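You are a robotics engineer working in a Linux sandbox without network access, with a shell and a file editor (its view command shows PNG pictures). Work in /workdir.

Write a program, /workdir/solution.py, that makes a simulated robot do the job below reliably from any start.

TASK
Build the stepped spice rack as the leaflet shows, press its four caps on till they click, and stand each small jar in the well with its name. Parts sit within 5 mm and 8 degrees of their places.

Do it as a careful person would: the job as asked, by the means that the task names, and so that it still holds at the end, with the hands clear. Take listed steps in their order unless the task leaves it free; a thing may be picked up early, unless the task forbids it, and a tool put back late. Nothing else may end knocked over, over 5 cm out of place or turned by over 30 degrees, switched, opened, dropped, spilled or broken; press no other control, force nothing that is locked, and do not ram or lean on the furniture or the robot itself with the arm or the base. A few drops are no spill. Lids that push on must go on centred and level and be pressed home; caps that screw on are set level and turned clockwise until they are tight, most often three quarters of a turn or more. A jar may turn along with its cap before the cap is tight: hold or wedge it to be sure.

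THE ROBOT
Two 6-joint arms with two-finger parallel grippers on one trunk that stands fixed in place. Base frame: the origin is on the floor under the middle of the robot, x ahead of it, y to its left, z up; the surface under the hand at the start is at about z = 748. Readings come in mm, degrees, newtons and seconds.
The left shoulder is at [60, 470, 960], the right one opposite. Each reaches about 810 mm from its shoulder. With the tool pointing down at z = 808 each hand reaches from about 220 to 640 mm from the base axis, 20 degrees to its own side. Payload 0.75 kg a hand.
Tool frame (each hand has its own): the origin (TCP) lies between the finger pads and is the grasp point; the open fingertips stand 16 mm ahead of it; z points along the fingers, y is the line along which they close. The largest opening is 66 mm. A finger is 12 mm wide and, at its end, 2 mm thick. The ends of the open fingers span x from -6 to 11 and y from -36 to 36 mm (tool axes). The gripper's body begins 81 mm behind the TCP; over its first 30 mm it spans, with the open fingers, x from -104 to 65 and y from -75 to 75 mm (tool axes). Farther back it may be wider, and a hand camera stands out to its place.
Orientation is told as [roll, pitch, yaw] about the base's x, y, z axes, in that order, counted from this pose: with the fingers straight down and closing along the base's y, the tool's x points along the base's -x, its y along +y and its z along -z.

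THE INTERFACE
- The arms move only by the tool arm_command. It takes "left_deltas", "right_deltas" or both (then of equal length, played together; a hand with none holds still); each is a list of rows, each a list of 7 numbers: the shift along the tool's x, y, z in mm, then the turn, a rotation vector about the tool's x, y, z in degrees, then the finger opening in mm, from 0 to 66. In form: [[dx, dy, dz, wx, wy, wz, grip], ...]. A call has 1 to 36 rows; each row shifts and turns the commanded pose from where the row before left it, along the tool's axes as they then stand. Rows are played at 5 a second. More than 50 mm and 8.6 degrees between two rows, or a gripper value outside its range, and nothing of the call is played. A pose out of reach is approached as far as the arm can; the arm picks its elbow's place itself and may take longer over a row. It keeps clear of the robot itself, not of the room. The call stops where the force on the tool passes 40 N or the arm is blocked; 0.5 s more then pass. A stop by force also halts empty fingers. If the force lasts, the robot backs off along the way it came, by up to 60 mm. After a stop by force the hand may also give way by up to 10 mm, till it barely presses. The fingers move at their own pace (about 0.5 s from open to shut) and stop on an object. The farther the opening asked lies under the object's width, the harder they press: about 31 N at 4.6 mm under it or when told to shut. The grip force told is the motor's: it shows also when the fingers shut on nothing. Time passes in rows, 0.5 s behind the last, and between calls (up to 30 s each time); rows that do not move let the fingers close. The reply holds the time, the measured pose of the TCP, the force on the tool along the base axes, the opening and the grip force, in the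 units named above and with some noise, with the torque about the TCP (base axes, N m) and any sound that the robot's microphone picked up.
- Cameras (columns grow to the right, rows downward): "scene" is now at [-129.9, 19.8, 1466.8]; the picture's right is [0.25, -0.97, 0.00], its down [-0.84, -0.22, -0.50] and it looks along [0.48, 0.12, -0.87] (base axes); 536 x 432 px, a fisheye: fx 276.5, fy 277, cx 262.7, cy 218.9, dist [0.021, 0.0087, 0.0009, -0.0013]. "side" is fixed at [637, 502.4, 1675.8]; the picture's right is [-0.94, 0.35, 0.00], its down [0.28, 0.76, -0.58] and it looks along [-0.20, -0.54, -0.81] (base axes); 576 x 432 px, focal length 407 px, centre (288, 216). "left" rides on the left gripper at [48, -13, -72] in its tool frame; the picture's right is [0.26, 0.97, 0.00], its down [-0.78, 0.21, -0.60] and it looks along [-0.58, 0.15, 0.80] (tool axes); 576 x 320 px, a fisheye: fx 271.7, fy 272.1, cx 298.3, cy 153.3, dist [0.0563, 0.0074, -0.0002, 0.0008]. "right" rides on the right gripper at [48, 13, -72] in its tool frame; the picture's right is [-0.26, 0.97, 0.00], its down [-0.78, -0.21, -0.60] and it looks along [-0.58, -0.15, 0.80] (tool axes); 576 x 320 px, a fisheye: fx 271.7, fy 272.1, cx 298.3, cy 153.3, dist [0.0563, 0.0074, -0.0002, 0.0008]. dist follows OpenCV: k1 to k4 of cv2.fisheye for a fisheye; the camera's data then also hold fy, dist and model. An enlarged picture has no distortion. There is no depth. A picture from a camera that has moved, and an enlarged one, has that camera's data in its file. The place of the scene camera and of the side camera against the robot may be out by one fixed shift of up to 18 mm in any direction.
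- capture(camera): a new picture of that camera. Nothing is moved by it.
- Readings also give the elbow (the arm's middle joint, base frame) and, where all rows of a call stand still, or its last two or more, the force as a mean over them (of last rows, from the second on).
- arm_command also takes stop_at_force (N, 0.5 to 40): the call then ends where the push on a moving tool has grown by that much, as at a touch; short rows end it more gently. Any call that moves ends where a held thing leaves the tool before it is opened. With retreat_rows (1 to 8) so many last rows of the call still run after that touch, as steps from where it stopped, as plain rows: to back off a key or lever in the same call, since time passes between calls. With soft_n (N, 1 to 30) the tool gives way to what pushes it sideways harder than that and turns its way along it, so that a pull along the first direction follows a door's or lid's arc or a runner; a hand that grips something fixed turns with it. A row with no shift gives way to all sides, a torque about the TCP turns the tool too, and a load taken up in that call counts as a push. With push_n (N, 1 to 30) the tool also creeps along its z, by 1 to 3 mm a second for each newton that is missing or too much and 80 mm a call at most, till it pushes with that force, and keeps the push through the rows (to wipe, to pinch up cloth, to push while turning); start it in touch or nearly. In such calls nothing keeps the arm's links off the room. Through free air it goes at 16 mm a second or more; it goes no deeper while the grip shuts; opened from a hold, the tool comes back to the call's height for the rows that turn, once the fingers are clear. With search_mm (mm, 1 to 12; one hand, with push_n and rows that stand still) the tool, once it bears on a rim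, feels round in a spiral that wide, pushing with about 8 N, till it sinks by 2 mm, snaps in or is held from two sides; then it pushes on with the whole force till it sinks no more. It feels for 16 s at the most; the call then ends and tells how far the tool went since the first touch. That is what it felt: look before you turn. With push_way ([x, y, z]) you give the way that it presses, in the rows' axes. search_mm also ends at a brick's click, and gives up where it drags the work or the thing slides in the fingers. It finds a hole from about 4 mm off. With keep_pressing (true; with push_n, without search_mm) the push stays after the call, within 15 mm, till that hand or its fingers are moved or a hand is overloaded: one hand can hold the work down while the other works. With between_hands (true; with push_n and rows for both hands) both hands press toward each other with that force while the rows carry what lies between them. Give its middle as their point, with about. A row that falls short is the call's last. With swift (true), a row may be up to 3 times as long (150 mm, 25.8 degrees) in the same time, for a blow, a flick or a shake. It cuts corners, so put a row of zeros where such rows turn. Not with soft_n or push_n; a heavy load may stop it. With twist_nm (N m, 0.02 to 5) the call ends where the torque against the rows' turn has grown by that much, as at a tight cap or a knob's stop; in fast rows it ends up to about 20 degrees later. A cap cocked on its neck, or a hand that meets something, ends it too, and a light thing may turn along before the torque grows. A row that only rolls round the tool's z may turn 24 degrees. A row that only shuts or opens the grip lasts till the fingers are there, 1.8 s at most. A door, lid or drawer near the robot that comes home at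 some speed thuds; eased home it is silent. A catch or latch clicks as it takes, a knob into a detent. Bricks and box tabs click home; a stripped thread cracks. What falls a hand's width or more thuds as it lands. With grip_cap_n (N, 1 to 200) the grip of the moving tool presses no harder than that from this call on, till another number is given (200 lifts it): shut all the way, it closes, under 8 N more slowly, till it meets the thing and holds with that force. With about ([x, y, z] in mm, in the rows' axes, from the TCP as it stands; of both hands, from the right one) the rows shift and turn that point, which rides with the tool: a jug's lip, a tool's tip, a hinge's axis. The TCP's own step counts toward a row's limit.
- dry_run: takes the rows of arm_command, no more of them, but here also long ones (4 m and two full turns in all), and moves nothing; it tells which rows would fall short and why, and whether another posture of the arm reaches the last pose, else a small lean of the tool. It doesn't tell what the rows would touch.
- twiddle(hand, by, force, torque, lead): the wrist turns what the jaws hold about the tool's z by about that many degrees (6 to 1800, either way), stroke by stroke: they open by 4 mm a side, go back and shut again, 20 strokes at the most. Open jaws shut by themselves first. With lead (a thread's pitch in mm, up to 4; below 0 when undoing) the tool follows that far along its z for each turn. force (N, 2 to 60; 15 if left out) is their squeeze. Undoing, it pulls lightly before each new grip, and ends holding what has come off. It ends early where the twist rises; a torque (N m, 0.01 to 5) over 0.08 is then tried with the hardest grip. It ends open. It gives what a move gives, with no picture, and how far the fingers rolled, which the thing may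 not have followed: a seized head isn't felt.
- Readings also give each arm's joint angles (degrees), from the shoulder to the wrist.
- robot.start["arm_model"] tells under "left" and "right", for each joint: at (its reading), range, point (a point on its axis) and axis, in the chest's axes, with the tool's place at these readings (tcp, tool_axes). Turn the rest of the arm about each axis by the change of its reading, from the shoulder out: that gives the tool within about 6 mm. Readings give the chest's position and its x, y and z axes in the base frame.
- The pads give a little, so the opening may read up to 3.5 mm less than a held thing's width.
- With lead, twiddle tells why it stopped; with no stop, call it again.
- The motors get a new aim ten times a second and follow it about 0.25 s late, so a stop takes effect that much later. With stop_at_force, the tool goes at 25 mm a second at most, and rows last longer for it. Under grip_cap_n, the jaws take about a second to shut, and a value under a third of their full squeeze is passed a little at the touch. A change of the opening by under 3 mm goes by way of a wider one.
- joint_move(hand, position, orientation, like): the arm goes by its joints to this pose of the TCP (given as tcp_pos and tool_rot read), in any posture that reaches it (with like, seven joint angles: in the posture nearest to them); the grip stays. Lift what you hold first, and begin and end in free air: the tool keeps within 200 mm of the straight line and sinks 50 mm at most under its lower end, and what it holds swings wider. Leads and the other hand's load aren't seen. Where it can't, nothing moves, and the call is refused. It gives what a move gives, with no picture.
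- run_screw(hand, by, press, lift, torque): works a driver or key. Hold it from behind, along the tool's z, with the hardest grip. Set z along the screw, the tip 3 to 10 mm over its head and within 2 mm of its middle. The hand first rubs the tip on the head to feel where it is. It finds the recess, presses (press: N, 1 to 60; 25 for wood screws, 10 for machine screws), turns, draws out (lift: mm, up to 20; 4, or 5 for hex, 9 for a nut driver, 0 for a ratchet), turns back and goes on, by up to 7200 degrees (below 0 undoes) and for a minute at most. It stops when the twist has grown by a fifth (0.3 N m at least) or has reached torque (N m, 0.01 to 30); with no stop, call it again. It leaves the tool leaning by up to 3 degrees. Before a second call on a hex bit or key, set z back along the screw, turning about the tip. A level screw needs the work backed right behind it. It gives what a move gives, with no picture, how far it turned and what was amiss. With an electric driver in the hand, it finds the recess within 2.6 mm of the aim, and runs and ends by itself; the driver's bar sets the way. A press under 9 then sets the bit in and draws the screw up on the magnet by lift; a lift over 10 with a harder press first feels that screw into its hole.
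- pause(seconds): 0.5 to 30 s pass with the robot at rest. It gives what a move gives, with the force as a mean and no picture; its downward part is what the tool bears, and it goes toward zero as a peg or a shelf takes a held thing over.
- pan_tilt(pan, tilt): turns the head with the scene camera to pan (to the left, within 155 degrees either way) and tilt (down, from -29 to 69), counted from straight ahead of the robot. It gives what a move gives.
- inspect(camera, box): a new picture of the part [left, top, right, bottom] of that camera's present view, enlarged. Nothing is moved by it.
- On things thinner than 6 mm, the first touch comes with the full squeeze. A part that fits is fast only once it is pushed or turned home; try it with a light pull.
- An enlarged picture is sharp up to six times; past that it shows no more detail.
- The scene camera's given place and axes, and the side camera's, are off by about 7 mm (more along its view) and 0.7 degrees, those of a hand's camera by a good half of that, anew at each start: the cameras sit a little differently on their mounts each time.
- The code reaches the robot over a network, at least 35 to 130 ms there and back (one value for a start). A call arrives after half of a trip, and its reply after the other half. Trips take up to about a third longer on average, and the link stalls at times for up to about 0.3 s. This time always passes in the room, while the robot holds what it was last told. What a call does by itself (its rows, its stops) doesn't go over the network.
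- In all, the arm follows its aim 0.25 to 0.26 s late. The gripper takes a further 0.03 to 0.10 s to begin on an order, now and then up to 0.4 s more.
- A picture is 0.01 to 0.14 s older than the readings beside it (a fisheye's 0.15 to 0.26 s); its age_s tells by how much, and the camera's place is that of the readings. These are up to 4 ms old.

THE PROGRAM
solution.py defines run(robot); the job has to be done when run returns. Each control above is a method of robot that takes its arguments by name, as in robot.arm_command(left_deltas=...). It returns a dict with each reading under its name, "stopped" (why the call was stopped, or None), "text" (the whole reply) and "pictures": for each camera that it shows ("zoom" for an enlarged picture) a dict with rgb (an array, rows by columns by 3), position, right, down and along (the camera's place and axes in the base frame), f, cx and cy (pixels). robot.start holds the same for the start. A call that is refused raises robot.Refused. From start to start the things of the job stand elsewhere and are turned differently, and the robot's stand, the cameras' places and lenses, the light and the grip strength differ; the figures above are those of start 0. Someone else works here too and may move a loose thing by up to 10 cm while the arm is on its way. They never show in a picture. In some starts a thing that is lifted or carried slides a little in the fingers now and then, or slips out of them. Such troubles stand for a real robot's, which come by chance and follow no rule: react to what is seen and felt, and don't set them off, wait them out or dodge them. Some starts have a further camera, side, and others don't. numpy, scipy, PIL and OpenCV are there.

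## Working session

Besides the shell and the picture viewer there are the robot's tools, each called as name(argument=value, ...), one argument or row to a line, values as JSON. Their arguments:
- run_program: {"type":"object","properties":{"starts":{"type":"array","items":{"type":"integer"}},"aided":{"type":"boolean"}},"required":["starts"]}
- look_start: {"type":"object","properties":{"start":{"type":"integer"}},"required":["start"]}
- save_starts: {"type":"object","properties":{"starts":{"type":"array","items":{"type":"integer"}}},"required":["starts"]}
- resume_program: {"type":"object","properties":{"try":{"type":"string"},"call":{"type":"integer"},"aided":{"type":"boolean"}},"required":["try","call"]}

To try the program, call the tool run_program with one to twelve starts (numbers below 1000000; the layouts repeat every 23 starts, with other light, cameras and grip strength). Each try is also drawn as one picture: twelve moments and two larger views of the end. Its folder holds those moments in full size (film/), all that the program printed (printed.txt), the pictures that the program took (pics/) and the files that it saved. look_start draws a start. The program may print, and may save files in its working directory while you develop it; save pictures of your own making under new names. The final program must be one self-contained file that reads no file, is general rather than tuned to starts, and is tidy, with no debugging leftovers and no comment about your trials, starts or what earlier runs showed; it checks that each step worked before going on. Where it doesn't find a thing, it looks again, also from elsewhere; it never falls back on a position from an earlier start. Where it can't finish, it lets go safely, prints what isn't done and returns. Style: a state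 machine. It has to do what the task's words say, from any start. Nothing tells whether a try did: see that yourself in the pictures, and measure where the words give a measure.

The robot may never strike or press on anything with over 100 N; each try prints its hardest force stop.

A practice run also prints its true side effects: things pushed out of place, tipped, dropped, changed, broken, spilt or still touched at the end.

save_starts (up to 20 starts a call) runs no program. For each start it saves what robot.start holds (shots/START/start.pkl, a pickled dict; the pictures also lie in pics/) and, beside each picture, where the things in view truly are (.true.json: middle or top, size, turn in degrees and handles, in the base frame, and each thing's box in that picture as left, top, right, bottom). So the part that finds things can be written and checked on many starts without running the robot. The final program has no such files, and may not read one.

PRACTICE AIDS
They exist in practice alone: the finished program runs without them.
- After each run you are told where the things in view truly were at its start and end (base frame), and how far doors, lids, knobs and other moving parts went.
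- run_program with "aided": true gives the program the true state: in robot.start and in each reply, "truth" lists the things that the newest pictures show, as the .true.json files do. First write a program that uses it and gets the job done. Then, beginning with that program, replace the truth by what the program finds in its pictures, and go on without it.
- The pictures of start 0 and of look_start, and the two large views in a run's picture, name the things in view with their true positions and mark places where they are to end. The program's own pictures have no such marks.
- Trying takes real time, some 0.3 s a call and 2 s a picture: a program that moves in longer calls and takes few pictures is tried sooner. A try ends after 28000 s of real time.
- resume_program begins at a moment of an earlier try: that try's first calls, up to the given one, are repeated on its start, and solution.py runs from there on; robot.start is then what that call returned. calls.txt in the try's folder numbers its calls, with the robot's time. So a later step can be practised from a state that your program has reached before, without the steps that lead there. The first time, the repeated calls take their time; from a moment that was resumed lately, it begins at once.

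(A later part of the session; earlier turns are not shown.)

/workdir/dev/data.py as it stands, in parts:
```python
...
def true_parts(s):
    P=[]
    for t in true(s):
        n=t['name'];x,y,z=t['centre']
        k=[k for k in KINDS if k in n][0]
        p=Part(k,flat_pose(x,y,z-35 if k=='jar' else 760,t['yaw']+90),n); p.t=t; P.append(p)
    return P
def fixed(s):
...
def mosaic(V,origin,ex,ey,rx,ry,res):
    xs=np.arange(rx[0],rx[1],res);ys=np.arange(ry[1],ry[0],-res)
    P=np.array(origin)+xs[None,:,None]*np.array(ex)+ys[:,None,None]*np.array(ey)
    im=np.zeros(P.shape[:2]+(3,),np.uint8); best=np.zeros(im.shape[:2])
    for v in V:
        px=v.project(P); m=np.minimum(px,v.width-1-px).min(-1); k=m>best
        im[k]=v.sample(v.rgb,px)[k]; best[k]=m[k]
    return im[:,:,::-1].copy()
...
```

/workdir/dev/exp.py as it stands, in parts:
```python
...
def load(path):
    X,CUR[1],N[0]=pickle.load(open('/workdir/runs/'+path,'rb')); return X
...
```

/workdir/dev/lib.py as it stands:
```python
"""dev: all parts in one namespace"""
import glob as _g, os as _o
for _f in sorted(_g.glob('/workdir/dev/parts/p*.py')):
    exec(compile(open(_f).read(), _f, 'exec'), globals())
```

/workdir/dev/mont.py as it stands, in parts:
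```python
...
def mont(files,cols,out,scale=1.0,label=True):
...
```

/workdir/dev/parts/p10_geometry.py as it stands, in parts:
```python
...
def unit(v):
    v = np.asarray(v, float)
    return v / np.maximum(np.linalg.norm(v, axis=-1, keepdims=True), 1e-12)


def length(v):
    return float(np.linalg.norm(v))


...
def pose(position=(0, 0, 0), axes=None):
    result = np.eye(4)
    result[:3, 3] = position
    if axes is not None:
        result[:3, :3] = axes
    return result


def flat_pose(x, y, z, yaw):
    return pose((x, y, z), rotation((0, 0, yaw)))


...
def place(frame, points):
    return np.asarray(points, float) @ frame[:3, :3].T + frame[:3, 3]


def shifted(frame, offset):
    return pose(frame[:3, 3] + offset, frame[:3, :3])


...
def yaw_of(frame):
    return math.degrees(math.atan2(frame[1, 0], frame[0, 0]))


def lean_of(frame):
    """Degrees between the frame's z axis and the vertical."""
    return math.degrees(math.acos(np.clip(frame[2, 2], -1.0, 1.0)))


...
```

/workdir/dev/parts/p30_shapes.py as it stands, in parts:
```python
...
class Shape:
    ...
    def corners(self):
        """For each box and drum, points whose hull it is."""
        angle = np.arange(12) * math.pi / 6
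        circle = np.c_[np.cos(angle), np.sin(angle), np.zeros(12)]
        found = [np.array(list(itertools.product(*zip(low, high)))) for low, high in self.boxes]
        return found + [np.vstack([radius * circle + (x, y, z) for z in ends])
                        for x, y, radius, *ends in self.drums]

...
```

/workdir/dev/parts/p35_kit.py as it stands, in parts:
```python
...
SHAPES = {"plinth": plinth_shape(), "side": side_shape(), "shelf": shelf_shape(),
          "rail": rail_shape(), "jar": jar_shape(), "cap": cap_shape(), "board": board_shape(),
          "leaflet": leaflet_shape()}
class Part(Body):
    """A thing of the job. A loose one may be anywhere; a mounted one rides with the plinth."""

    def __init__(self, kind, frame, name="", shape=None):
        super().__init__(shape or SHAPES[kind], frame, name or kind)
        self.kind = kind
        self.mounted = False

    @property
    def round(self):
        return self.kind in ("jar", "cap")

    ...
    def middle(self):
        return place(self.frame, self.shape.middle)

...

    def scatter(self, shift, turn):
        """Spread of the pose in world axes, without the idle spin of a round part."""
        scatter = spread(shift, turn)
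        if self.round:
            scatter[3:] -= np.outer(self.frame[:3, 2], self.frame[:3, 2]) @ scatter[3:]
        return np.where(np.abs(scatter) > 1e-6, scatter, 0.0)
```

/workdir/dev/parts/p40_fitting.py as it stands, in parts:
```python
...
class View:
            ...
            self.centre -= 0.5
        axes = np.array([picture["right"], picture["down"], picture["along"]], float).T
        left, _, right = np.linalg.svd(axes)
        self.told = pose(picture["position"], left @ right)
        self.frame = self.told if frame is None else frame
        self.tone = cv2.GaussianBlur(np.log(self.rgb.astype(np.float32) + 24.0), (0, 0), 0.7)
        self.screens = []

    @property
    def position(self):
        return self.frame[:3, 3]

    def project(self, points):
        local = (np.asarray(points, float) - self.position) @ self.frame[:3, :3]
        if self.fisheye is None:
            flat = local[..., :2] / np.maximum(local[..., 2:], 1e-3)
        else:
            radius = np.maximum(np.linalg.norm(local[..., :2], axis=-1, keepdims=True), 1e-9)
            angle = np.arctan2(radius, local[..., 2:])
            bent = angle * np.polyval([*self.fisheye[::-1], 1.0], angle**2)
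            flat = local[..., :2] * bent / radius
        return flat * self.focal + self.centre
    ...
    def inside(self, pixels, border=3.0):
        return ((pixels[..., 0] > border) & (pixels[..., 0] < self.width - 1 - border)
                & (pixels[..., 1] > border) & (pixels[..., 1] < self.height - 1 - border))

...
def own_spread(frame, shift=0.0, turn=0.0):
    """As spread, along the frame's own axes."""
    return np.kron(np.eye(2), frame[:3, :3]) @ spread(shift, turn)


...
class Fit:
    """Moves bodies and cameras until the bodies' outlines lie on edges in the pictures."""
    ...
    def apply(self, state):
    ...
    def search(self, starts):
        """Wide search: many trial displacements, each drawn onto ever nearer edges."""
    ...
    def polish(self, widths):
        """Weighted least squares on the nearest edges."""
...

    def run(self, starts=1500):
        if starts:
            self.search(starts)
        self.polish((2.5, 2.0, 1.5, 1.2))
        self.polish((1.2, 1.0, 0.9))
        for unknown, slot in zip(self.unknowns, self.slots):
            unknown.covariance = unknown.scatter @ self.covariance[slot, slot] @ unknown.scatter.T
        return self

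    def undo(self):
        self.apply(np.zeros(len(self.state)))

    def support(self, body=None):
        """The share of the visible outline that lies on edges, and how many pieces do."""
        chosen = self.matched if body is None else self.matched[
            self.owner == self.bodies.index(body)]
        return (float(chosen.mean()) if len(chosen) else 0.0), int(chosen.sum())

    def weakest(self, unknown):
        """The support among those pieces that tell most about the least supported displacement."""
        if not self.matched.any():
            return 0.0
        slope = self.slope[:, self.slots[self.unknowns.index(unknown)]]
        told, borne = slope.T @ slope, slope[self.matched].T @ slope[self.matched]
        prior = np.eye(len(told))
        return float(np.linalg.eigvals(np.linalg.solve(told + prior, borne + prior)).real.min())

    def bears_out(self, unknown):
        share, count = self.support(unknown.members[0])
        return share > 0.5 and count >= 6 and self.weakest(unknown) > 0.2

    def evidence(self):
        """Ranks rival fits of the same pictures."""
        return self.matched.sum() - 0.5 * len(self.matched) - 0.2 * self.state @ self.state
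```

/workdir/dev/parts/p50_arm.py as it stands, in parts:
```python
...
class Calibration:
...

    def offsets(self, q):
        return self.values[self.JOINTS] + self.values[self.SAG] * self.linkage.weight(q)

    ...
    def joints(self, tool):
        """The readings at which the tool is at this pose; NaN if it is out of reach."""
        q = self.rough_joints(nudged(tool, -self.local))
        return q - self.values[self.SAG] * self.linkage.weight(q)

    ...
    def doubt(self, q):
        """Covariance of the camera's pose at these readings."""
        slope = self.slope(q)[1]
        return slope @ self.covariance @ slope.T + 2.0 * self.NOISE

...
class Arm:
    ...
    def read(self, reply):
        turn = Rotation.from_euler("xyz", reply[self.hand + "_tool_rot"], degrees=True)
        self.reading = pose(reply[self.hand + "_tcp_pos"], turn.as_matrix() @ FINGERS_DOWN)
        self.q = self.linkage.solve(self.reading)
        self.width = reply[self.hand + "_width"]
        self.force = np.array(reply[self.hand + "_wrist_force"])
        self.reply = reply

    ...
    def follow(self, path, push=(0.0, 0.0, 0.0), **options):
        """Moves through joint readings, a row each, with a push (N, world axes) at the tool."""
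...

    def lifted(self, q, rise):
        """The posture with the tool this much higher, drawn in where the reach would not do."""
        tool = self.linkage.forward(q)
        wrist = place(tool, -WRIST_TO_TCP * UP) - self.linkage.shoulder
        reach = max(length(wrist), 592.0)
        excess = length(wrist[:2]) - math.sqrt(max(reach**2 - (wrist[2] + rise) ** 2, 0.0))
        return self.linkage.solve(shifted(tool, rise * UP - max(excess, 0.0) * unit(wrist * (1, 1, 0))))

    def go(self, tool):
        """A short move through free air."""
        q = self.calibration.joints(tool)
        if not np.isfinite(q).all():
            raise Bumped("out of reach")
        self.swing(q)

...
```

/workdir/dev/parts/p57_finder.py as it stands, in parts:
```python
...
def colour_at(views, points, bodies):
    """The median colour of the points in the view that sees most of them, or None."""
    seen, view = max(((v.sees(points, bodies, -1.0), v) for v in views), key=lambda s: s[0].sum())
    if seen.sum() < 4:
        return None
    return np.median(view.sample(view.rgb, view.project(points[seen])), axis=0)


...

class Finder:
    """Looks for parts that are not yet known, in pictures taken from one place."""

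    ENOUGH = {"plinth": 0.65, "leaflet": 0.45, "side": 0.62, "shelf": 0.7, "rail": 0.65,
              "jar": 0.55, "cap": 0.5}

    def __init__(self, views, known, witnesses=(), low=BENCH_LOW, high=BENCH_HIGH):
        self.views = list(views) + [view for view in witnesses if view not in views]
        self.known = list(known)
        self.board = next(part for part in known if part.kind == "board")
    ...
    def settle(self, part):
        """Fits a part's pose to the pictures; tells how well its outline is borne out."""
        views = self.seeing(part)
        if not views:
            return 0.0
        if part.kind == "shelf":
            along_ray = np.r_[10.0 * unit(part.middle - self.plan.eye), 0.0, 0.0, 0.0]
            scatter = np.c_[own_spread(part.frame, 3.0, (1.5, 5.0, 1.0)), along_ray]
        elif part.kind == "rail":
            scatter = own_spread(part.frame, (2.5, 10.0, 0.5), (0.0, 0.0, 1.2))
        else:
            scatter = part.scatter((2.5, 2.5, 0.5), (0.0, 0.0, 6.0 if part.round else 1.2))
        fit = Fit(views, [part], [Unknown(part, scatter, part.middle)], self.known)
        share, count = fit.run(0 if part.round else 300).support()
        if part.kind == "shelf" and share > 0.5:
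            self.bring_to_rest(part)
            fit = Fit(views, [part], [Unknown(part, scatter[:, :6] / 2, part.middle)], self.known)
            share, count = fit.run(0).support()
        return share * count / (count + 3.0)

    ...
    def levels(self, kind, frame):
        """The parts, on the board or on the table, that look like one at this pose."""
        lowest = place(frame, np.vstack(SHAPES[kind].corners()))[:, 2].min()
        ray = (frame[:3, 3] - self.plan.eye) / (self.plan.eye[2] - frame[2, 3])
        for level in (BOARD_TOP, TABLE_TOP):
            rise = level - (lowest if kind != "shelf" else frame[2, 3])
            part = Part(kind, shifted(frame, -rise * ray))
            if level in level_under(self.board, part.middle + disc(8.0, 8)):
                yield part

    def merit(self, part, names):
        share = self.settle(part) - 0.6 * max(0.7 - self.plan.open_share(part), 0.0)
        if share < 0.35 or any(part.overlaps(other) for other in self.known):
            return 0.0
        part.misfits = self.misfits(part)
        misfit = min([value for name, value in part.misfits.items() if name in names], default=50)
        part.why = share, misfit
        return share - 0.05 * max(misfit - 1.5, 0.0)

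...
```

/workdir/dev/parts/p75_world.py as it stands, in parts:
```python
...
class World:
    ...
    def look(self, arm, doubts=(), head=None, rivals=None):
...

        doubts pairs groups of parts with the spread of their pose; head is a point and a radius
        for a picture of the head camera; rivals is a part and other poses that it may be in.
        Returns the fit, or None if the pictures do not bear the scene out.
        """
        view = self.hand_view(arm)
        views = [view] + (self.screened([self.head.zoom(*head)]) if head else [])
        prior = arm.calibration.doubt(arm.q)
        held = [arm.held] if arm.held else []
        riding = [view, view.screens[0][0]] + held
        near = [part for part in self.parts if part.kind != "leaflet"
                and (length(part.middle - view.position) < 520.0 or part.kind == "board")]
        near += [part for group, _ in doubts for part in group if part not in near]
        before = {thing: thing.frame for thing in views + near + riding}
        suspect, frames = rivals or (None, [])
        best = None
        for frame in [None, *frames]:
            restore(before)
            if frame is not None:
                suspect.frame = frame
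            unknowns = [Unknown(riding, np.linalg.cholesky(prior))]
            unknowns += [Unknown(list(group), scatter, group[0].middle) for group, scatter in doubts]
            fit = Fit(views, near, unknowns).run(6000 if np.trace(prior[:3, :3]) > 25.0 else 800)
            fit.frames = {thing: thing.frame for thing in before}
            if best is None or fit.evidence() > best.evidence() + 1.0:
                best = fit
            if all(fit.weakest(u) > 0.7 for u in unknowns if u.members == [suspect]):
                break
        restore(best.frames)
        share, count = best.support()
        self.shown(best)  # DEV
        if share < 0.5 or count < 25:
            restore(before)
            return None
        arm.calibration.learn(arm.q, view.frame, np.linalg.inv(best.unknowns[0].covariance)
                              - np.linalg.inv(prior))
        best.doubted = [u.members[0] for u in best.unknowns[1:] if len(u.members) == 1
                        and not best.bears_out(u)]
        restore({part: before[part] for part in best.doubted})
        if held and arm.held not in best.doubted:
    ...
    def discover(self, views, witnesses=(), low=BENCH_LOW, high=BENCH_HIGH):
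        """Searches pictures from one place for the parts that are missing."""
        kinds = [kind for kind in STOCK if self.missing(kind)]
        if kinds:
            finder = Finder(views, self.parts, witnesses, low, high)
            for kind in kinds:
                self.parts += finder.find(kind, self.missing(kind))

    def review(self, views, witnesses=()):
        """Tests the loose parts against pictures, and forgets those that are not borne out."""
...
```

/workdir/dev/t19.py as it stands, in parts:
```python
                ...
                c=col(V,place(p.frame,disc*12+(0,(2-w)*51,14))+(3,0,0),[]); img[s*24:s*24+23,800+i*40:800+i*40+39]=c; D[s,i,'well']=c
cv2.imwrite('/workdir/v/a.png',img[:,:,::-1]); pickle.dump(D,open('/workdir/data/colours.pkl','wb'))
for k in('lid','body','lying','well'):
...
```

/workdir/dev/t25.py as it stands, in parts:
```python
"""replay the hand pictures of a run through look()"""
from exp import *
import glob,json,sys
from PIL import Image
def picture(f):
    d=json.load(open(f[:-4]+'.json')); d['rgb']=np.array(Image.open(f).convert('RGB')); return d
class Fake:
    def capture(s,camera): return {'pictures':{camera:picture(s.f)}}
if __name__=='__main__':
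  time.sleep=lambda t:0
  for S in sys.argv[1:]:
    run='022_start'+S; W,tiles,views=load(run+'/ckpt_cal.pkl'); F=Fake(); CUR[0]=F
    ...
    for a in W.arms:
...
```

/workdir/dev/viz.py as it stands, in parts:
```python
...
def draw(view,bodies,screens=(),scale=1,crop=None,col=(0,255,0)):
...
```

```bash
cd /workdir/dev; sed -i "s/return {'pictures':{camera:picture(s.f)}}/return {'text':'','pictures':{camera:picture(s.f)}}/" t25.py; (python3 t25.py 0 4 > /tmp/a.txt & python3 t25.py 6 13 > /tmp/b.txt; wait); cat /tmp/a.txt /tmp/b.txt
```

```text
   look 1 sup 0.46 119 cam [-6.31  6.18  2.49  1.19 -0.19 -0.9 ]
   look 2 sup 0.70 141 cam [-15.18   4.77   4.11   0.93   0.5    0.52]
   look 3 sup 0.93 188 cam [-3.33  2.73 -0.73 -0.36 -0.32  0.21]
   look 4 sup 0.79 201 cam [-7.18  1.85 -0.74  0.49  0.2  -0.21]
   look 5 sup 0.80 243 cam [ 0.4   0.64 -1.11 -0.23  0.37 -0.1 ]
   look 6 sup 0.87 225 cam [ 1.84  2.46 -0.41 -0.35  0.21 -0.43]
   look 7 sup 0.80 220 cam [-0.7  -1.27 -0.2   0.18  0.06 -0.04]
0 left [ -0.81   0.21   0.26   0.42   0.8   -0.68 -20.66  -1.64   1.87   0.08  -0.18   0.14   0.    -0.03  -0.02   0.45  -0.17  -0.     1.81   0.3   -0.59   0.11   0.23  -0.  ]
   look 8 sup 0.84 163 cam [-15.09   5.98  -2.15  -0.42   0.89   2.28]
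   look 9 sup 0.84 182 cam [ 1.52 -0.44 -0.56 -0.22  0.14 -0.02]
   look 10 sup 0.79 121 cam [ 0.81 -0.58  0.74  0.3   0.11  0.04]
   look 11 sup 0.72 176 cam [ 0.03 -1.3   0.09 -0.13  0.04 -0.05]
   look 12 sup 0.79 228 cam [-0.21  0.78 -1.03 -0.03  0.02 -0.01]
   look 13 sup 0.82 92 cam [ 0.08 -1.77  0.71  0.85 -0.53 -0.01]
   look 14 sup 0.85 137 cam [ 0.03  0.84  0.8  -0.22 -0.11 -0.15]
   look 15 sup 0.77 149 cam [ 0.87 -0.57 -0.17  0.19 -0.    0.08]
0 right [ 0.71  0.97 -0.14  0.48  0.58 -1.54 -8.27 -3.47 -0.65 -0.05 -0.39  0.12  0.   -0.04 -0.03 -0.35 -0.18 -0.   -1.89  1.09 -0.28 -0.13 -0.29 -0.04]
CHECKPOINT cal 62
   look 1 sup 0.89 179 cam [-18.75  -1.22 -14.11   1.83  -0.59  -0.14]
   look 2 sup 0.90 214 cam [-1.19 -6.8  -1.16 -0.21 -0.16  1.2 ]
   look 3 sup 0.91 205 cam [-2.37 -7.04  0.25  0.47  0.22 -0.11]
   look 4 sup 0.91 259 cam [-0.91  2.41 -0.31 -0.33 -0.14  0.13]
   look 5 sup 0.86 279 cam [-1.37 -1.05 -0.61  0.28 -0.22 -0.14]
   look 6 sup 0.94 165 cam [-0.67 -0.01  0.52 -0.25  0.09 -0.01]
   look 7 sup 0.92 310 cam [-0.06 -0.46  0.83  0.08  0.14  0.12]
4 left [  0.74  -0.19   0.17  -1.58   0.33   0.89 -14.15  -2.45   0.52   0.01  -0.08  -0.13   0.     0.03   0.01   0.06   0.25   0.    -7.15   3.64   8.15   0.25  -0.07  -0.01]
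   look 8 sup 0.40 110 cam [-19.81 -19.66  10.5   -0.71   1.63   1.44]
   look 9 sup 0.45 95 cam [-2.87 -4.16 11.11 -1.43  3.81  0.91]
   look 10 sup 0.84 254 cam [-15.48  -4.29   1.85   0.74   4.38   0.37]
   look 11 sup 0.78 191 cam [ -1.59 -15.66  -3.91  -1.03  -0.68   0.24]
   look 12 sup 0.87 220 cam [ 2.94 -0.29  2.    0.4   0.13 -0.1 ]
   look 13 sup 0.69 195 cam [-0.78  0.88  1.2  -0.23 -0.26 -0.  ]
   look 14 sup 0.87 92 cam [-0.13 -0.49  0.06  0.05 -0.1  -0.01]
   look 15 sup 0.78 176 cam [ 0.7  -0.47 -0.02  0.16  0.14 -0.  ]
4 right [ -0.88  -0.23  -0.14   2.5    1.91  -3.14 -16.05  -3.44   1.44  -0.03   0.44  -0.15   0.    -0.01  -0.02   0.35   0.04   0.    -3.88   0.17  -0.72   0.21  -0.43  -0.08]
CHECKPOINT cal 60
   look 1 sup 0.40 80 cam [  5.64 -25.75  14.74   1.47   0.28  -1.07]
   look 2 sup 0.82 183 cam [  0.51   6.92 -10.26  -2.23  -1.03  -4.36]
   look 3 sup 0.91 213 cam [ 1.05  4.99 -3.71 -0.06 -0.36  1.14]
   look 4 sup 0.79 221 cam [-4.21 -1.56  0.51  0.6   0.02  0.09]
   look 5 sup 0.86 242 cam [ 3.92 -1.06  0.41 -0.08  0.19 -0.17]
   look 6 sup 0.92 206 cam [-1.79 -1.53  1.02  0.58 -0.41  0.13]
   look 7 sup 0.87 314 cam [ 0.94  0.86 -0.58 -0.26 -0.07 -0.12]
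6 left [ 0.48 -0.9  -0.23 -0.19  0.61 -4.08  5.81  6.91 -4.25  0.1   0.48 -0.08  0.    0.02  0.04 -0.24  0.01  0.   -5.47 -0.62  8.59  0.35 -0.08  0.18]
   look 8 sup 0.89 225 cam [-5.04 16.19 -1.74 -0.1  -3.18  1.98]
   look 9 sup 0.78 268 cam [-2.82 -1.86 -1.65  0.6  -0.2  -0.07]
   look 10 sup 0.83 153 cam [-1.82 -1.62 -1.    0.3   0.33  0.01]
   look 11 sup 0.81 175 cam [-1.25 -2.16  1.12 -0.19 -0.11  0.16]
   look 12 sup 0.84 285 cam [-0.98 -0.03 -1.35  0.08 -0.21 -0.21]
   look 13 sup 0.76 149 cam [ 0.15  0.6   2.2  -0.39  0.28 -0.02]
   look 14 sup 0.64 100 cam [ 0.65  1.16  0.71 -0.1  -0.32  0.2 ]
   look 15 sup 0.62 88 cam [ 0.68 -1.84 -0.38  0.22  0.16  0.17]
6 right [ 0.28  0.54  0.34 -1.85 -2.78 -0.99 -6.47  7.63 -0.42 -0.32 -0.18  0.05  0.   -0.03 -0.04  0.11 -0.17 -0.   -0.42 -1.02  2.3   0.22 -0.    0.04]
CHECKPOINT cal 61
   look 1 sup 0.92 176 cam [-0.55 13.37 -6.41 -0.95  0.58  1.71]
   look 2 sup 0.90 213 cam [ 0.87  5.17  1.3  -0.97  0.24 -0.14]
   look 3 sup 0.92 254 cam [ 4.08  3.17 -2.   -0.29 -0.12 -0.07]
   look 4 sup 0.88 265 cam [-0.49  0.86  0.5   0.12 -0.37  0.09]
   look 5 sup 0.87 238 cam [ 1.27 -0.66  0.49 -0.18  0.33  0.2 ]
   look 6 sup 0.98 177 cam [-2.66  2.11 -0.93 -0.08 -0.21 -0.26]
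   look 7 sup 0.86 278 cam [ 0.09 -1.34  0.28  0.09  0.07  0.  ]
13 left [-0.32  0.34 -0.65  1.    0.16  1.33 -0.85 14.66 -0.95 -0.26  0.3   0.05  0.   -0.01 -0.03 -0.19 -0.2   0.   -2.44  1.28  4.4   0.36  0.14  0.  ]
   look 8 sup 0.88 129 cam [-0.89 10.82  0.3   2.2   0.88  0.18]
   look 9 sup 0.85 111 cam [ 4.88 -4.08 -0.43  1.1  -0.26 -0.45]
   look 10 sup 0.78 251 cam [-3.73  3.28  2.29 -0.12  0.03  0.19]
   look 11 sup 0.76 190 cam [ 0.82  2.09 -0.54 -0.27  0.02 -0.06]
   look 12 sup 0.83 178 cam [-0.86  0.94 -0.29  0.02 -0.56  0.02]
   look 13 sup 0.74 196 cam [ 1.09  0.01 -0.83 -0.21  0.55  0.21]
   look 14 sup 0.76 190 cam [-0.51 -0.83  0.39  0.04  0.01 -0.18]
   look 15 sup 0.75 188 cam [ 0.79  0.49 -0.26 -0.05 -0.03  0.14]
13 right [-0.4   0.16 -0.13  2.27 -0.51 -0.43  0.88 10.43 -1.75  0.31  0.04 -0.07  0.   -0.   -0.01 -0.11 -0.15 -0.   -2.    2.17 -4.08 -0.06  0.22 -0.02]
CHECKPOINT cal 60
```

```bash
cd /workdir; python3 - <<'E'
p='dev/parts/p40_fitting.py'; s=open(p).read()
old=s[s.index("    def run(self, starts=1500):"):s.index("    def undo(self):")]
new='''    def run(self, starts=1500, rounds=1):
        """Fits from the given poses, and again from poses picked by chance while the fit is poor."""
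        best = None
        for number in range(rounds):
            if number:
                self.apply(self.random.normal(0.0, 0.8, len(self.state)))
            if starts:
                self.search(starts)
            self.polish((2.5, 2.0, 1.5, 1.2))
            if best is None or self.evidence() > best[0]:
                best = self.evidence(), self.state
            if self.support()[0] > 0.72:
                break
        self.apply(best[1])
        self.polish((1.2, 1.0, 0.9))
        for unknown, slot in zip(self.unknowns, self.slots):
            unknown.covariance = unknown.scatter @ self.covariance[slot, slot] @ unknown.scatter.T
        return self

    def drop(self, unknown):
        """Takes one displacement back."""
        state = self.state.copy()
        state[self.slots[self.unknowns.index(unknown)]] = 0.0
        self.apply(state)

'''
s=s.replace(old,new)
s=s.replace('''    def undo(self):
        self.apply(np.zeros(len(self.state)))

''','')
open(p,'w').write(s)
p='dev/parts/p75_world.py'; s=open(p).read()
s=s.replace("fit = Fit(views, near, unknowns).run(6000 if np.trace(prior[:3, :3]) > 25.0 else 800)","fit = Fit(views, near, unknowns).run(*((4000, 8) if unsure else (800, 1)))")
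s=s.replace("        held = [arm.held] if arm.held else []\n","        unsure = np.trace(prior[:3, :3]) > 25.0\n        held = [arm.held] if arm.held else []\n")
s=s.replace("if share < 0.5 or count < 25:","if share < (0.65 if unsure else 0.5) or count < 25:")
open(p,'w').write(s)
E
grep -n "undo" dev/parts/*.py
cd dev; (time python3 t25.py 0 4 > /tmp/a.txt & python3 t25.py 6 13 > /tmp/b.txt; wait); cat /tmp/a.txt /tmp/b.txt | grep -E "look (1|2|3|8|9|10|11) "
cat > t26.py <<'E'
"""review / discover with hand views"""
from exp import *
from data import true_parts
def compare(W,S,tag):
    T=true_parts(S); P=[p for p in W.parts if p.kind in('plinth','side','shelf','rail','jar')]
    pairs=[]
    for t in T:
        c=np.array(t.t['centre'],float); o=[p for p in P if p.kind==t.kind and (t.kind in('side','plinth','rail') or p.name in t.name)]
        if not o: print('  missing',t.name); continue
        p=min(o,key=lambda p:length(p.middle-c)); pairs.append((p,p.middle-c))
    m=np.median([d for _,d in pairs],axis=0)
    print(S,tag,'offset',m,'|',' '.join('%s %s'%(p.name,np.round(d-m,0)) for p,d in pairs if length(d-m)>2.2),'| caps',[(*np.round(p.middle-m).astype(int).tolist(),round(p.merit,2),p.upright) for p in W.parts if p.kind=='cap'])
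if __name__=='__main__':
  for S in sys.argv[1:]:
    W,tiles,views=pickle.load(open('/tmp/o%s/ckpt_cal.pkl'%S,'rb'))[0]; S=int(S)
    compare(W,S,'head'); t=time.time()
    W.review(tiles,views); compare(W,S,'review %.0f'%(time.time()-t)); t=time.time()
    for v in views:
        n=len(W.parts); c=v.position+v.frame[:3,2]*(v.position[2]-BOARD_TOP)/-v.frame[2,2]
        W.discover([v],tiles+views,c[:2]-200,c[:2]+200)
        if len(W.parts)>n: print('   found',[p.name for p in W.parts[n:]])
    compare(W,S,'discover %.0f'%(time.time()-t))
    cv2.imwrite('/workdir/v/r%d.jpg'%S,np.vstack([np.hstack([draw(v,[p for p in W.parts if p.kind!='leaflet']) for v in tiles[k:k+5]]) for k in (0,5)]))
E
(python3 t26.py 0 4 > /tmp/a.txt & python3 t26.py 6 13 > /tmp/b.txt; wait); cat /tmp/a.txt /tmp/b.txt
```

```text
   look 1 sup 0.81 203 cam [-12.77   6.54   1.73   0.86   0.66   0.74]
   look 2 sup 0.79 151 cam [-0.32  0.26 -0.44 -0.55  0.02  0.16]
   look 3 sup 0.93 191 cam [-1.72  1.23  0.67 -0.03 -0.44  0.05]
   look 8 sup 0.84 163 cam [-15.09   5.98  -2.15  -0.42   0.89   2.28]
   look 9 sup 0.84 182 cam [ 1.52 -0.44 -0.56 -0.22  0.14 -0.02]
   look 10 sup 0.79 121 cam [ 0.81 -0.59  0.74  0.3   0.11  0.04]
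   look 11 sup 0.72 176 cam [ 0.02 -1.3   0.09 -0.13  0.04 -0.05]
   look 1 sup 0.89 179 cam [-18.75  -1.22 -14.11   1.83  -0.59  -0.14]
   look 2 sup 0.90 214 cam [-1.19 -6.8  -1.16 -0.21 -0.16  1.2 ]
   look 3 sup 0.91 205 cam [-2.37 -7.04  0.25  0.47  0.22 -0.11]
   look 8 sup 0.88 221 cam [-14.06 -10.59  -3.72  -0.81   3.93   1.09]
   look 9 sup 0.88 165 cam [-0.88  1.27  0.48  0.22 -0.13  0.22]
   look 10 sup 0.85 256 cam [ 0.8   4.34 -0.62  0.37 -0.34  0.18]
   look 11 sup 0.80 191 cam [-4.49 -6.3  -1.85 -0.54 -0.45 -0.37]
   look 1 sup 0.83 124 cam [ -1.95   4.65 -10.82  -1.19  -2.22  -4.5 ]
   look 2 sup 0.82 182 cam [ 0.43  0.27 -0.93 -0.12  0.25  0.22]
   look 3 sup 0.92 218 cam [ 1.18  5.8  -2.42 -0.46 -0.63  0.75]
   look 8 sup 0.89 225 cam [-5.04 16.19 -1.74 -0.1  -3.18  1.98]
   look 9 sup 0.78 268 cam [-2.82 -1.86 -1.65  0.6  -0.2  -0.07]
   look 10 sup 0.83 153 cam [-1.77 -1.61 -1.05  0.3   0.35  0.01]
   look 11 sup 0.81 175 cam [-1.31 -2.21  1.14 -0.18 -0.12  0.17]
   look 1 sup 0.92 176 cam [-0.55 13.37 -6.4  -0.95  0.58  1.71]
   look 2 sup 0.90 213 cam [ 0.87  5.17  1.3  -0.97  0.24 -0.14]
   look 3 sup 0.92 254 cam [ 4.08  3.17 -2.   -0.29 -0.12 -0.07]
   look 8 sup 0.88 129 cam [-0.89 10.82  0.3   2.2   0.88  0.18]
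   look 9 sup 0.85 111 cam [ 4.88 -4.08 -0.43  1.1  -0.26 -0.45]
   look 10 sup 0.78 251 cam [-3.73  3.28  2.29 -0.12  0.03  0.19]
   look 11 sup 0.76 190 cam [ 0.83  2.1  -0.54 -0.28  0.03 -0.06]
  missing small paprika jar
  missing light jar shelf
  missing dark jar shelf
0 head offset [-11.7    4.63   0.1 ] | plinth [-3.  2.  0.] side [-5. -1. -0.] side [-2. -1.  0.] salt [2. 3. 0.] dill [-3. -2. -0.] pepper [ 4.  2. -0.] cinnamon [3. 2. 0.] poppy [ 4. -0.  0.] sumac [ 2. -3. -0.] rail [-7.  1.  0.] | caps [(356, -553, 757, 0.72, True), (595, -364, 769, np.float64(0.59), True), (423, -112, 769, np.float64(0.57), False)]
  missing small paprika jar
  missing light jar shelf
  missing dark jar shelf
0 review 19 offset [-11.67   4.58   0.2 ] | plinth [-3.  2.  0.] side [-5. -1.  0.] side [-3. -1.  0.] salt [2. 3. 0.] dill [-3. -2. -0.] pepper [ 4.  2. -0.] cinnamon [ 4.  2. -1.] poppy [ 4. -0.  0.] sumac [ 2. -3. -0.] rail [-7.  1.  0.] | caps [(596, -364, 769, np.float64(0.81), True), (356, -553, 757, 0.79, True)]
   found ['cap']
   found ['cap']
   found ['paprika']
  missing light jar shelf
  missing dark jar shelf
0 discover 57 offset [-11.69   4.41   0.12] | plinth [-3.  2.  0.] side [-5. -1.  0.] side [-3. -1.  0.] salt [2. 3. 0.] dill [-3. -2. -0.] pepper [ 4.  2. -0.] cinnamon [ 4.  2. -1.] poppy [ 4. -0.  0.] sumac [ 2. -3. -0.] rail [-7.  1.  0.] | caps [(596, -364, 769, np.float64(0.81), True), (356, -552, 757, 0.79, True), (422, -111, 769, np.float64(0.63), True), (417, -170, 769, np.float64(0.73), True)]
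  missing small pepper jar
  missing light jar shelf
  missing dark jar shelf
4 head offset [-19.36  -2.45  -0.18] |  | caps [(310, -151, 769, 0.61, True), (386, 112, 769, 0.56, True), (296, -378, 757, 0.51, True), (530, -372, 757, 0.51, True)]
  missing small pepper jar
  missing light jar shelf
  missing dark jar shelf
4 review 12 offset [-19.49  -2.37  -0.01] |  | caps [(310, -152, 768, 0.81, True), (530, -372, 757, 0.74, True), (296, -378, 757, 0.73, True), (387, 112, 769, 0.68, True)]
   found ['pepper']
  missing light jar shelf
  missing dark jar shelf
4 discover 27 offset [-19.41  -2.36   0.01] |  | caps [(310, -152, 768, 0.81, True), (530, -372, 757, 0.74, True), (296, -378, 757, 0.73, True), (387, 112, 769, 0.68, True)]
  missing light jar shelf
  missing dark jar shelf
6 head offset [ 2.76  3.6  -0.13] |  | caps [(373, -135, 769, 0.68, True), (381, -93, 769, 0.64, True), (527, -358, 757, 0.54, False), (252, -203, 757, 0.51, True)]
  missing light jar shelf
  missing dark jar shelf
6 review 19 offset [ 2.76  3.64 -0.  ] |  | caps [(373, -135, 769, 0.73, True), (381, -93, 769, 0.74, True), (253, -204, 757, 0.65, True), (527, -358, 757, 0.55, False)]
  missing light jar shelf
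  missing dark jar shelf
6 discover 0 offset [ 2.76  3.64 -0.  ] |  | caps [(373, -135, 769, 0.73, True), (381, -93, 769, 0.74, True), (253, -204, 757, 0.65, True), (527, -358, 757, 0.55, False)]
  missing light jar shelf
  missing dark jar shelf
13 head offset [ 3.08 14.16 -0.15] |  | caps [(300, -134, 769, 0.68, True), (254, -145, 757, 0.68, True), (347, -483, 757, 0.66, True), (355, -426, 769, 0.57, False)]
  missing light jar shelf
  missing dark jar shelf
13 review 7 offset [ 2.84 14.19 -0.06] |  | caps [(254, -145, 757, 0.8, True), (347, -483, 757, 0.76, True), (300, -134, 769, 0.71, True), (357, -427, 767, 0.54, False)]
  missing light jar shelf
  missing dark jar shelf
13 discover 0 offset [ 2.84 14.19 -0.06] |  | caps [(254, -145, 757, 0.8, True), (347, -483, 757, 0.76, True), (300, -134, 769, 0.71, True), (357, -427, 767, 0.54, False)]
real	0m16.072s
user	0m11.057s
sys	0m4.601s
```

```bash
cd /workdir/dev; cat > t27.py <<'E'
from exp import *
ims=[]
for S,X in ((6,(530,-354,757)),(13,(359,-412,767))):
    W,tiles,views=pickle.load(open('/tmp/o%s/ckpt_cal.pkl'%S,'rb'))[0]
    k=0
    for v in tiles+views:
        px=v.project(np.array(X,float))
        if v.inside(px,10) and k<5:
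            r=int(45*v.focal[0]/length(v.position-X)); k+=1
            im=draw(v,[p for p in W.parts if p.kind=='cap'],scale=3); im=np.pad(im,((300,300),(300,300),(0,0)))
            u,w=(px*3+300).astype(int); ims.append(cv2.resize(im[w-3*r:w+3*r,u-3*r:u+3*r],(300,300)))
    ims+=[np.zeros((300,300,3),np.uint8)]*(5-k)
mont(ims,5,'/workdir/v/a.jpg')
E
python3 t27.py
```

```text
(no output)
```

View /workdir/v/a.jpg

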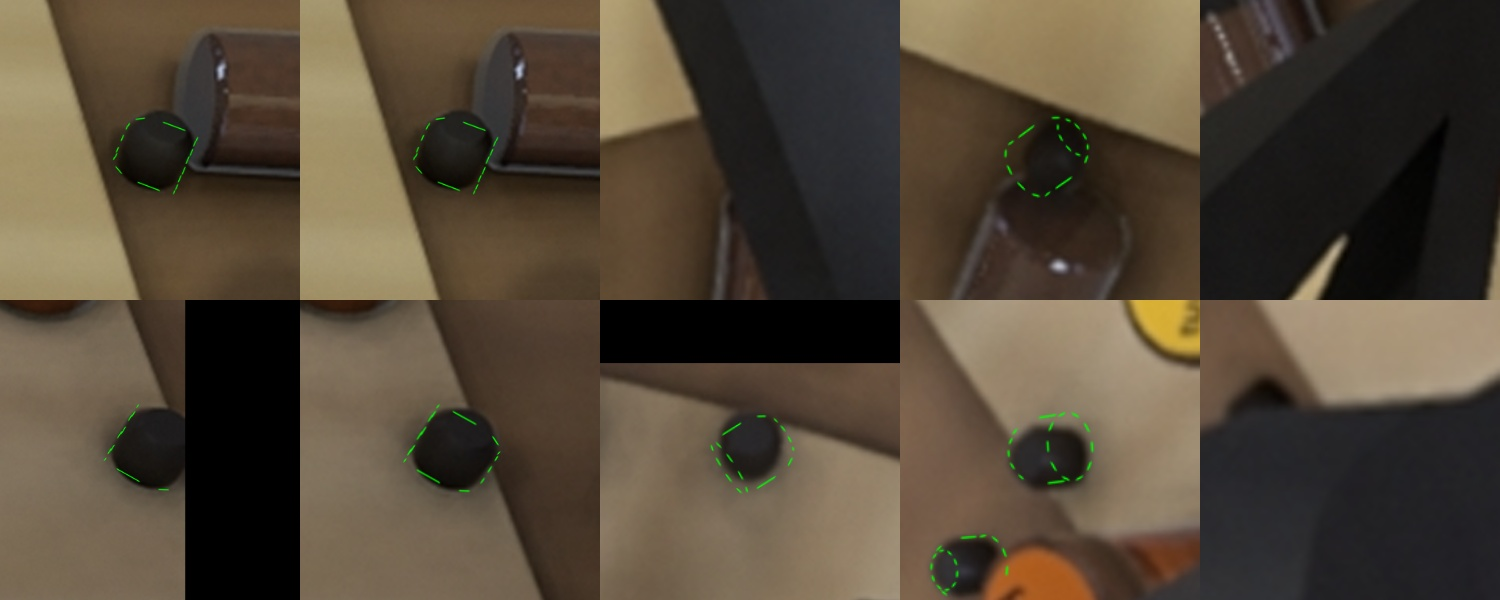

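```bash
cd /workdir/dev; cat > t28.py <<'E'
from data import *
rows=[]
for s in range(23):
    wide,V=fixed(s); p=[p for p in true_parts(s) if p.kind=='plinth'][0]; f=p.frame
    if abs(yaw_of(f))>90: f=f@flat_pose(0,0,0,180)
    im=mosaic(V,place(f,(-88,0,0)),-f[:3,1],f[:3,2],(-110,110),(-3,23),.5); cv2.putText(im,str(s),(0,14),0,.5,(0,255,0),1); rows.append(im)
mont(rows,3,'/workdir/v/a.png')
E
python3 t28.py
```

```text
(no output)
```

View /workdir/v/a.png

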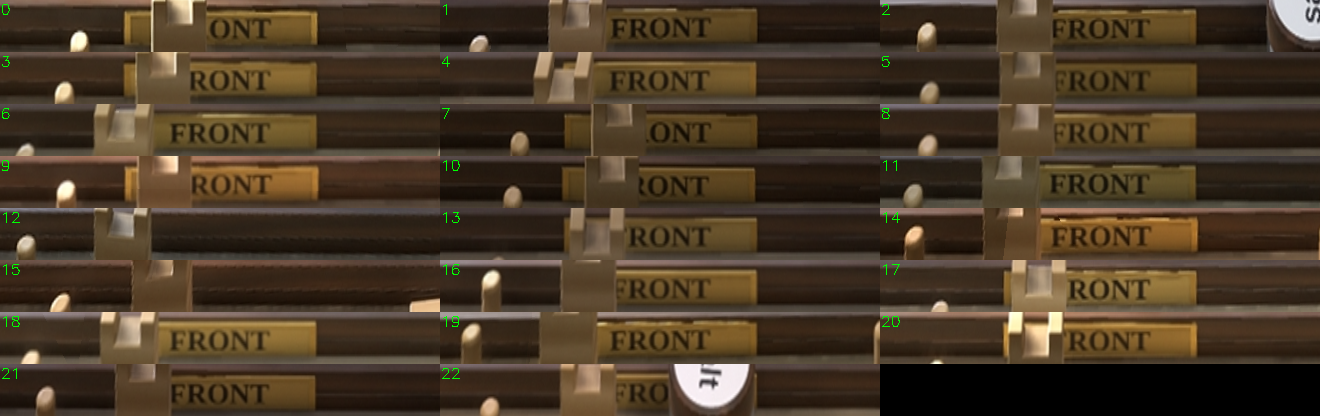

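```bash
cd /workdir
python3 - <<'E'
p='dev/parts/p40_fitting.py'; s=open(p).read()
old=s[s.index("    def support(self, body=None):"):s.index("    def weakest(self")]
new='''    def support(self, *members):
        """The share of the visible outline that lies on edges, and how many pieces do."""
        chosen = self.matched[np.array([body in members or not members
                                        for body in self.bodies])[self.owner]]
        return (float(chosen.mean()) if len(chosen) else 0.0), int(chosen.sum())

'''
s=s.replace(old,new)
s=s.replace("share, count = self.support(unknown.members[0])","share, count = self.support(*unknown.members)")
open(p,'w').write(s)

p='dev/parts/p35_kit.py'; s=open(p).read()
old=s[s.index("    def scatter(self, shift, turn):"):]
new='''    def doubt(self, shift, turn, frame=None):
        """The spread of the pose, about a frame or else in world axes about the part's middle."""
        frame = pose(self.middle) if frame is None else frame
        scatter = own_spread(frame, shift, turn)
        if self.round:
            scatter[3:] -= np.outer(self.frame[:3, 2], self.frame[:3, 2]) @ scatter[3:]
        return [self], np.where(np.abs(scatter) > 1e-6, scatter, 0.0), frame[:3, 3]


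'''
s=s.replace(old,new)
s=s.replace('''        self.mounted = False

''','''        self.seated = None

    @property
    def mounted(self):
        return self.seated is not None

''')
s=s.replace('''"""A thing of the job. A loose one may be anywhere; a mounted one rides with the plinth."""''','''"""A thing of the job. Once it is mounted, seated is its pose in the plinth's frame."""''')
open(p,'w').write(s)

p='dev/parts/p57_finder.py'; s=open(p).read()
s=s.replace("scatter = part.scatter((2.5, 2.5, 0.5), (0.0, 0.0, 6.0 if part.round else 1.2))","scatter = part.doubt((2.5, 2.5, 0.5), (0.0, 0.0, 6.0 if part.round else 1.2))[1]")
s=s.replace('''        lowest = place(frame, np.vstack(SHAPES[kind].corners()))[:, 2].min()
''','''        lowest = place(frame, np.vstack(SHAPES[kind].corners()))[:, 2].min()
        if kind == "cap" and lean_of(frame) > 30.0:
            yield from self.levels(kind, flat_pose(*place(frame, SHAPES[kind].middle)[:2], lowest, 0))
''')
s=s.replace('''        return share - 0.05 * max(misfit - 1.5, 0.0)''','''        unlikely = part.kind == "cap" and not part.upright
        return share - 0.05 * max(misfit - 1.5, 0.0) - 0.1 * unlikely''')
s=s.replace('''class Finder:
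''','''def label_contrast(view, frame, parts):
    """How much brighter the middle of the plinth's face toward -x is than the rest, or None."""
    label, plain = (colour_at([view], place(frame, [(-88.5, y * way, z) for y in ys
                                                    for way in (1, -1) for z in (5, 10, 15)]), parts)
                    for ys in (range(2, 46, 4), range(60, 150, 10)))
    if label is None or plain is None:
        return None
    return math.log((label[1] + 8.0) / (plain[1] + 8.0))


class Finder:
''')
open(p,'w').write(s)

p='dev/parts/p50_arm.py'; s=open(p).read()
old=s[s.index("    def lifted(self, q, rise):"):s.index("    def go(self, tool):")]
new='''    def lifted(self, tool, rise):
        """The posture with the tool this much higher, drawn in where the reach would not do."""
        wrist = place(tool, -WRIST_TO_TCP * UP) - self.calibration.shoulder
        reach = max(length(wrist), 598.0 - rise / 30.0)
        excess = length(wrist[:2]) - math.sqrt(max(reach**2 - (wrist[2] + rise) ** 2, 0.0))
        inward = -max(excess, 0.0) * unit(wrist * (1, 1, 0))
        return self.calibration.joints(shifted(tool, rise * UP + inward))

    def column(self, tool, first, last):
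        """Moves straight up or down between two heights over a pose, slowly near the pose."""
        marks = np.linspace(math.sqrt(first + 4.0), math.sqrt(last + 4.0),
                            math.ceil(abs(last - first) / 10.0) + 2)[1:] ** 2 - 4.0
        self.follow(np.array([self.lifted(tool, rise) for rise in marks]))

'''
s=s.replace(old,new)
s=s.replace('''    def offsets(self, q):
''','''    @property
    def shoulder(self):
        return self.linkage.shoulder + self.values[self.BASE][:3]

    def offsets(self, q):
''')
open(p,'w').write(s)
E
grep -n "lifted\|\.scatter(\|mounted" dev/parts/*.py
```

```text
dev/parts/p35_kit.py:107:    """A thing of the job. Once it is mounted, seated is its pose in the plinth's frame."""
dev/parts/p35_kit.py:115:    def mounted(self):
dev/parts/p50_arm.py:211:    def lifted(self, tool, rise):
dev/parts/p50_arm.py:223:        self.follow(np.array([self.lifted(tool, rise) for rise in marks]))
dev/parts/p75_world.py:61:        return [part for part in self.parts if part.mounted]
dev/parts/p75_world.py:164:        ends = [[arm.lifted(q, rise) for rise in rises] for q in (arm.q, goal)]
dev/parts/p75_world.py:223:                 if part.kind in HOVER and not part.mounted and part not in held]
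```

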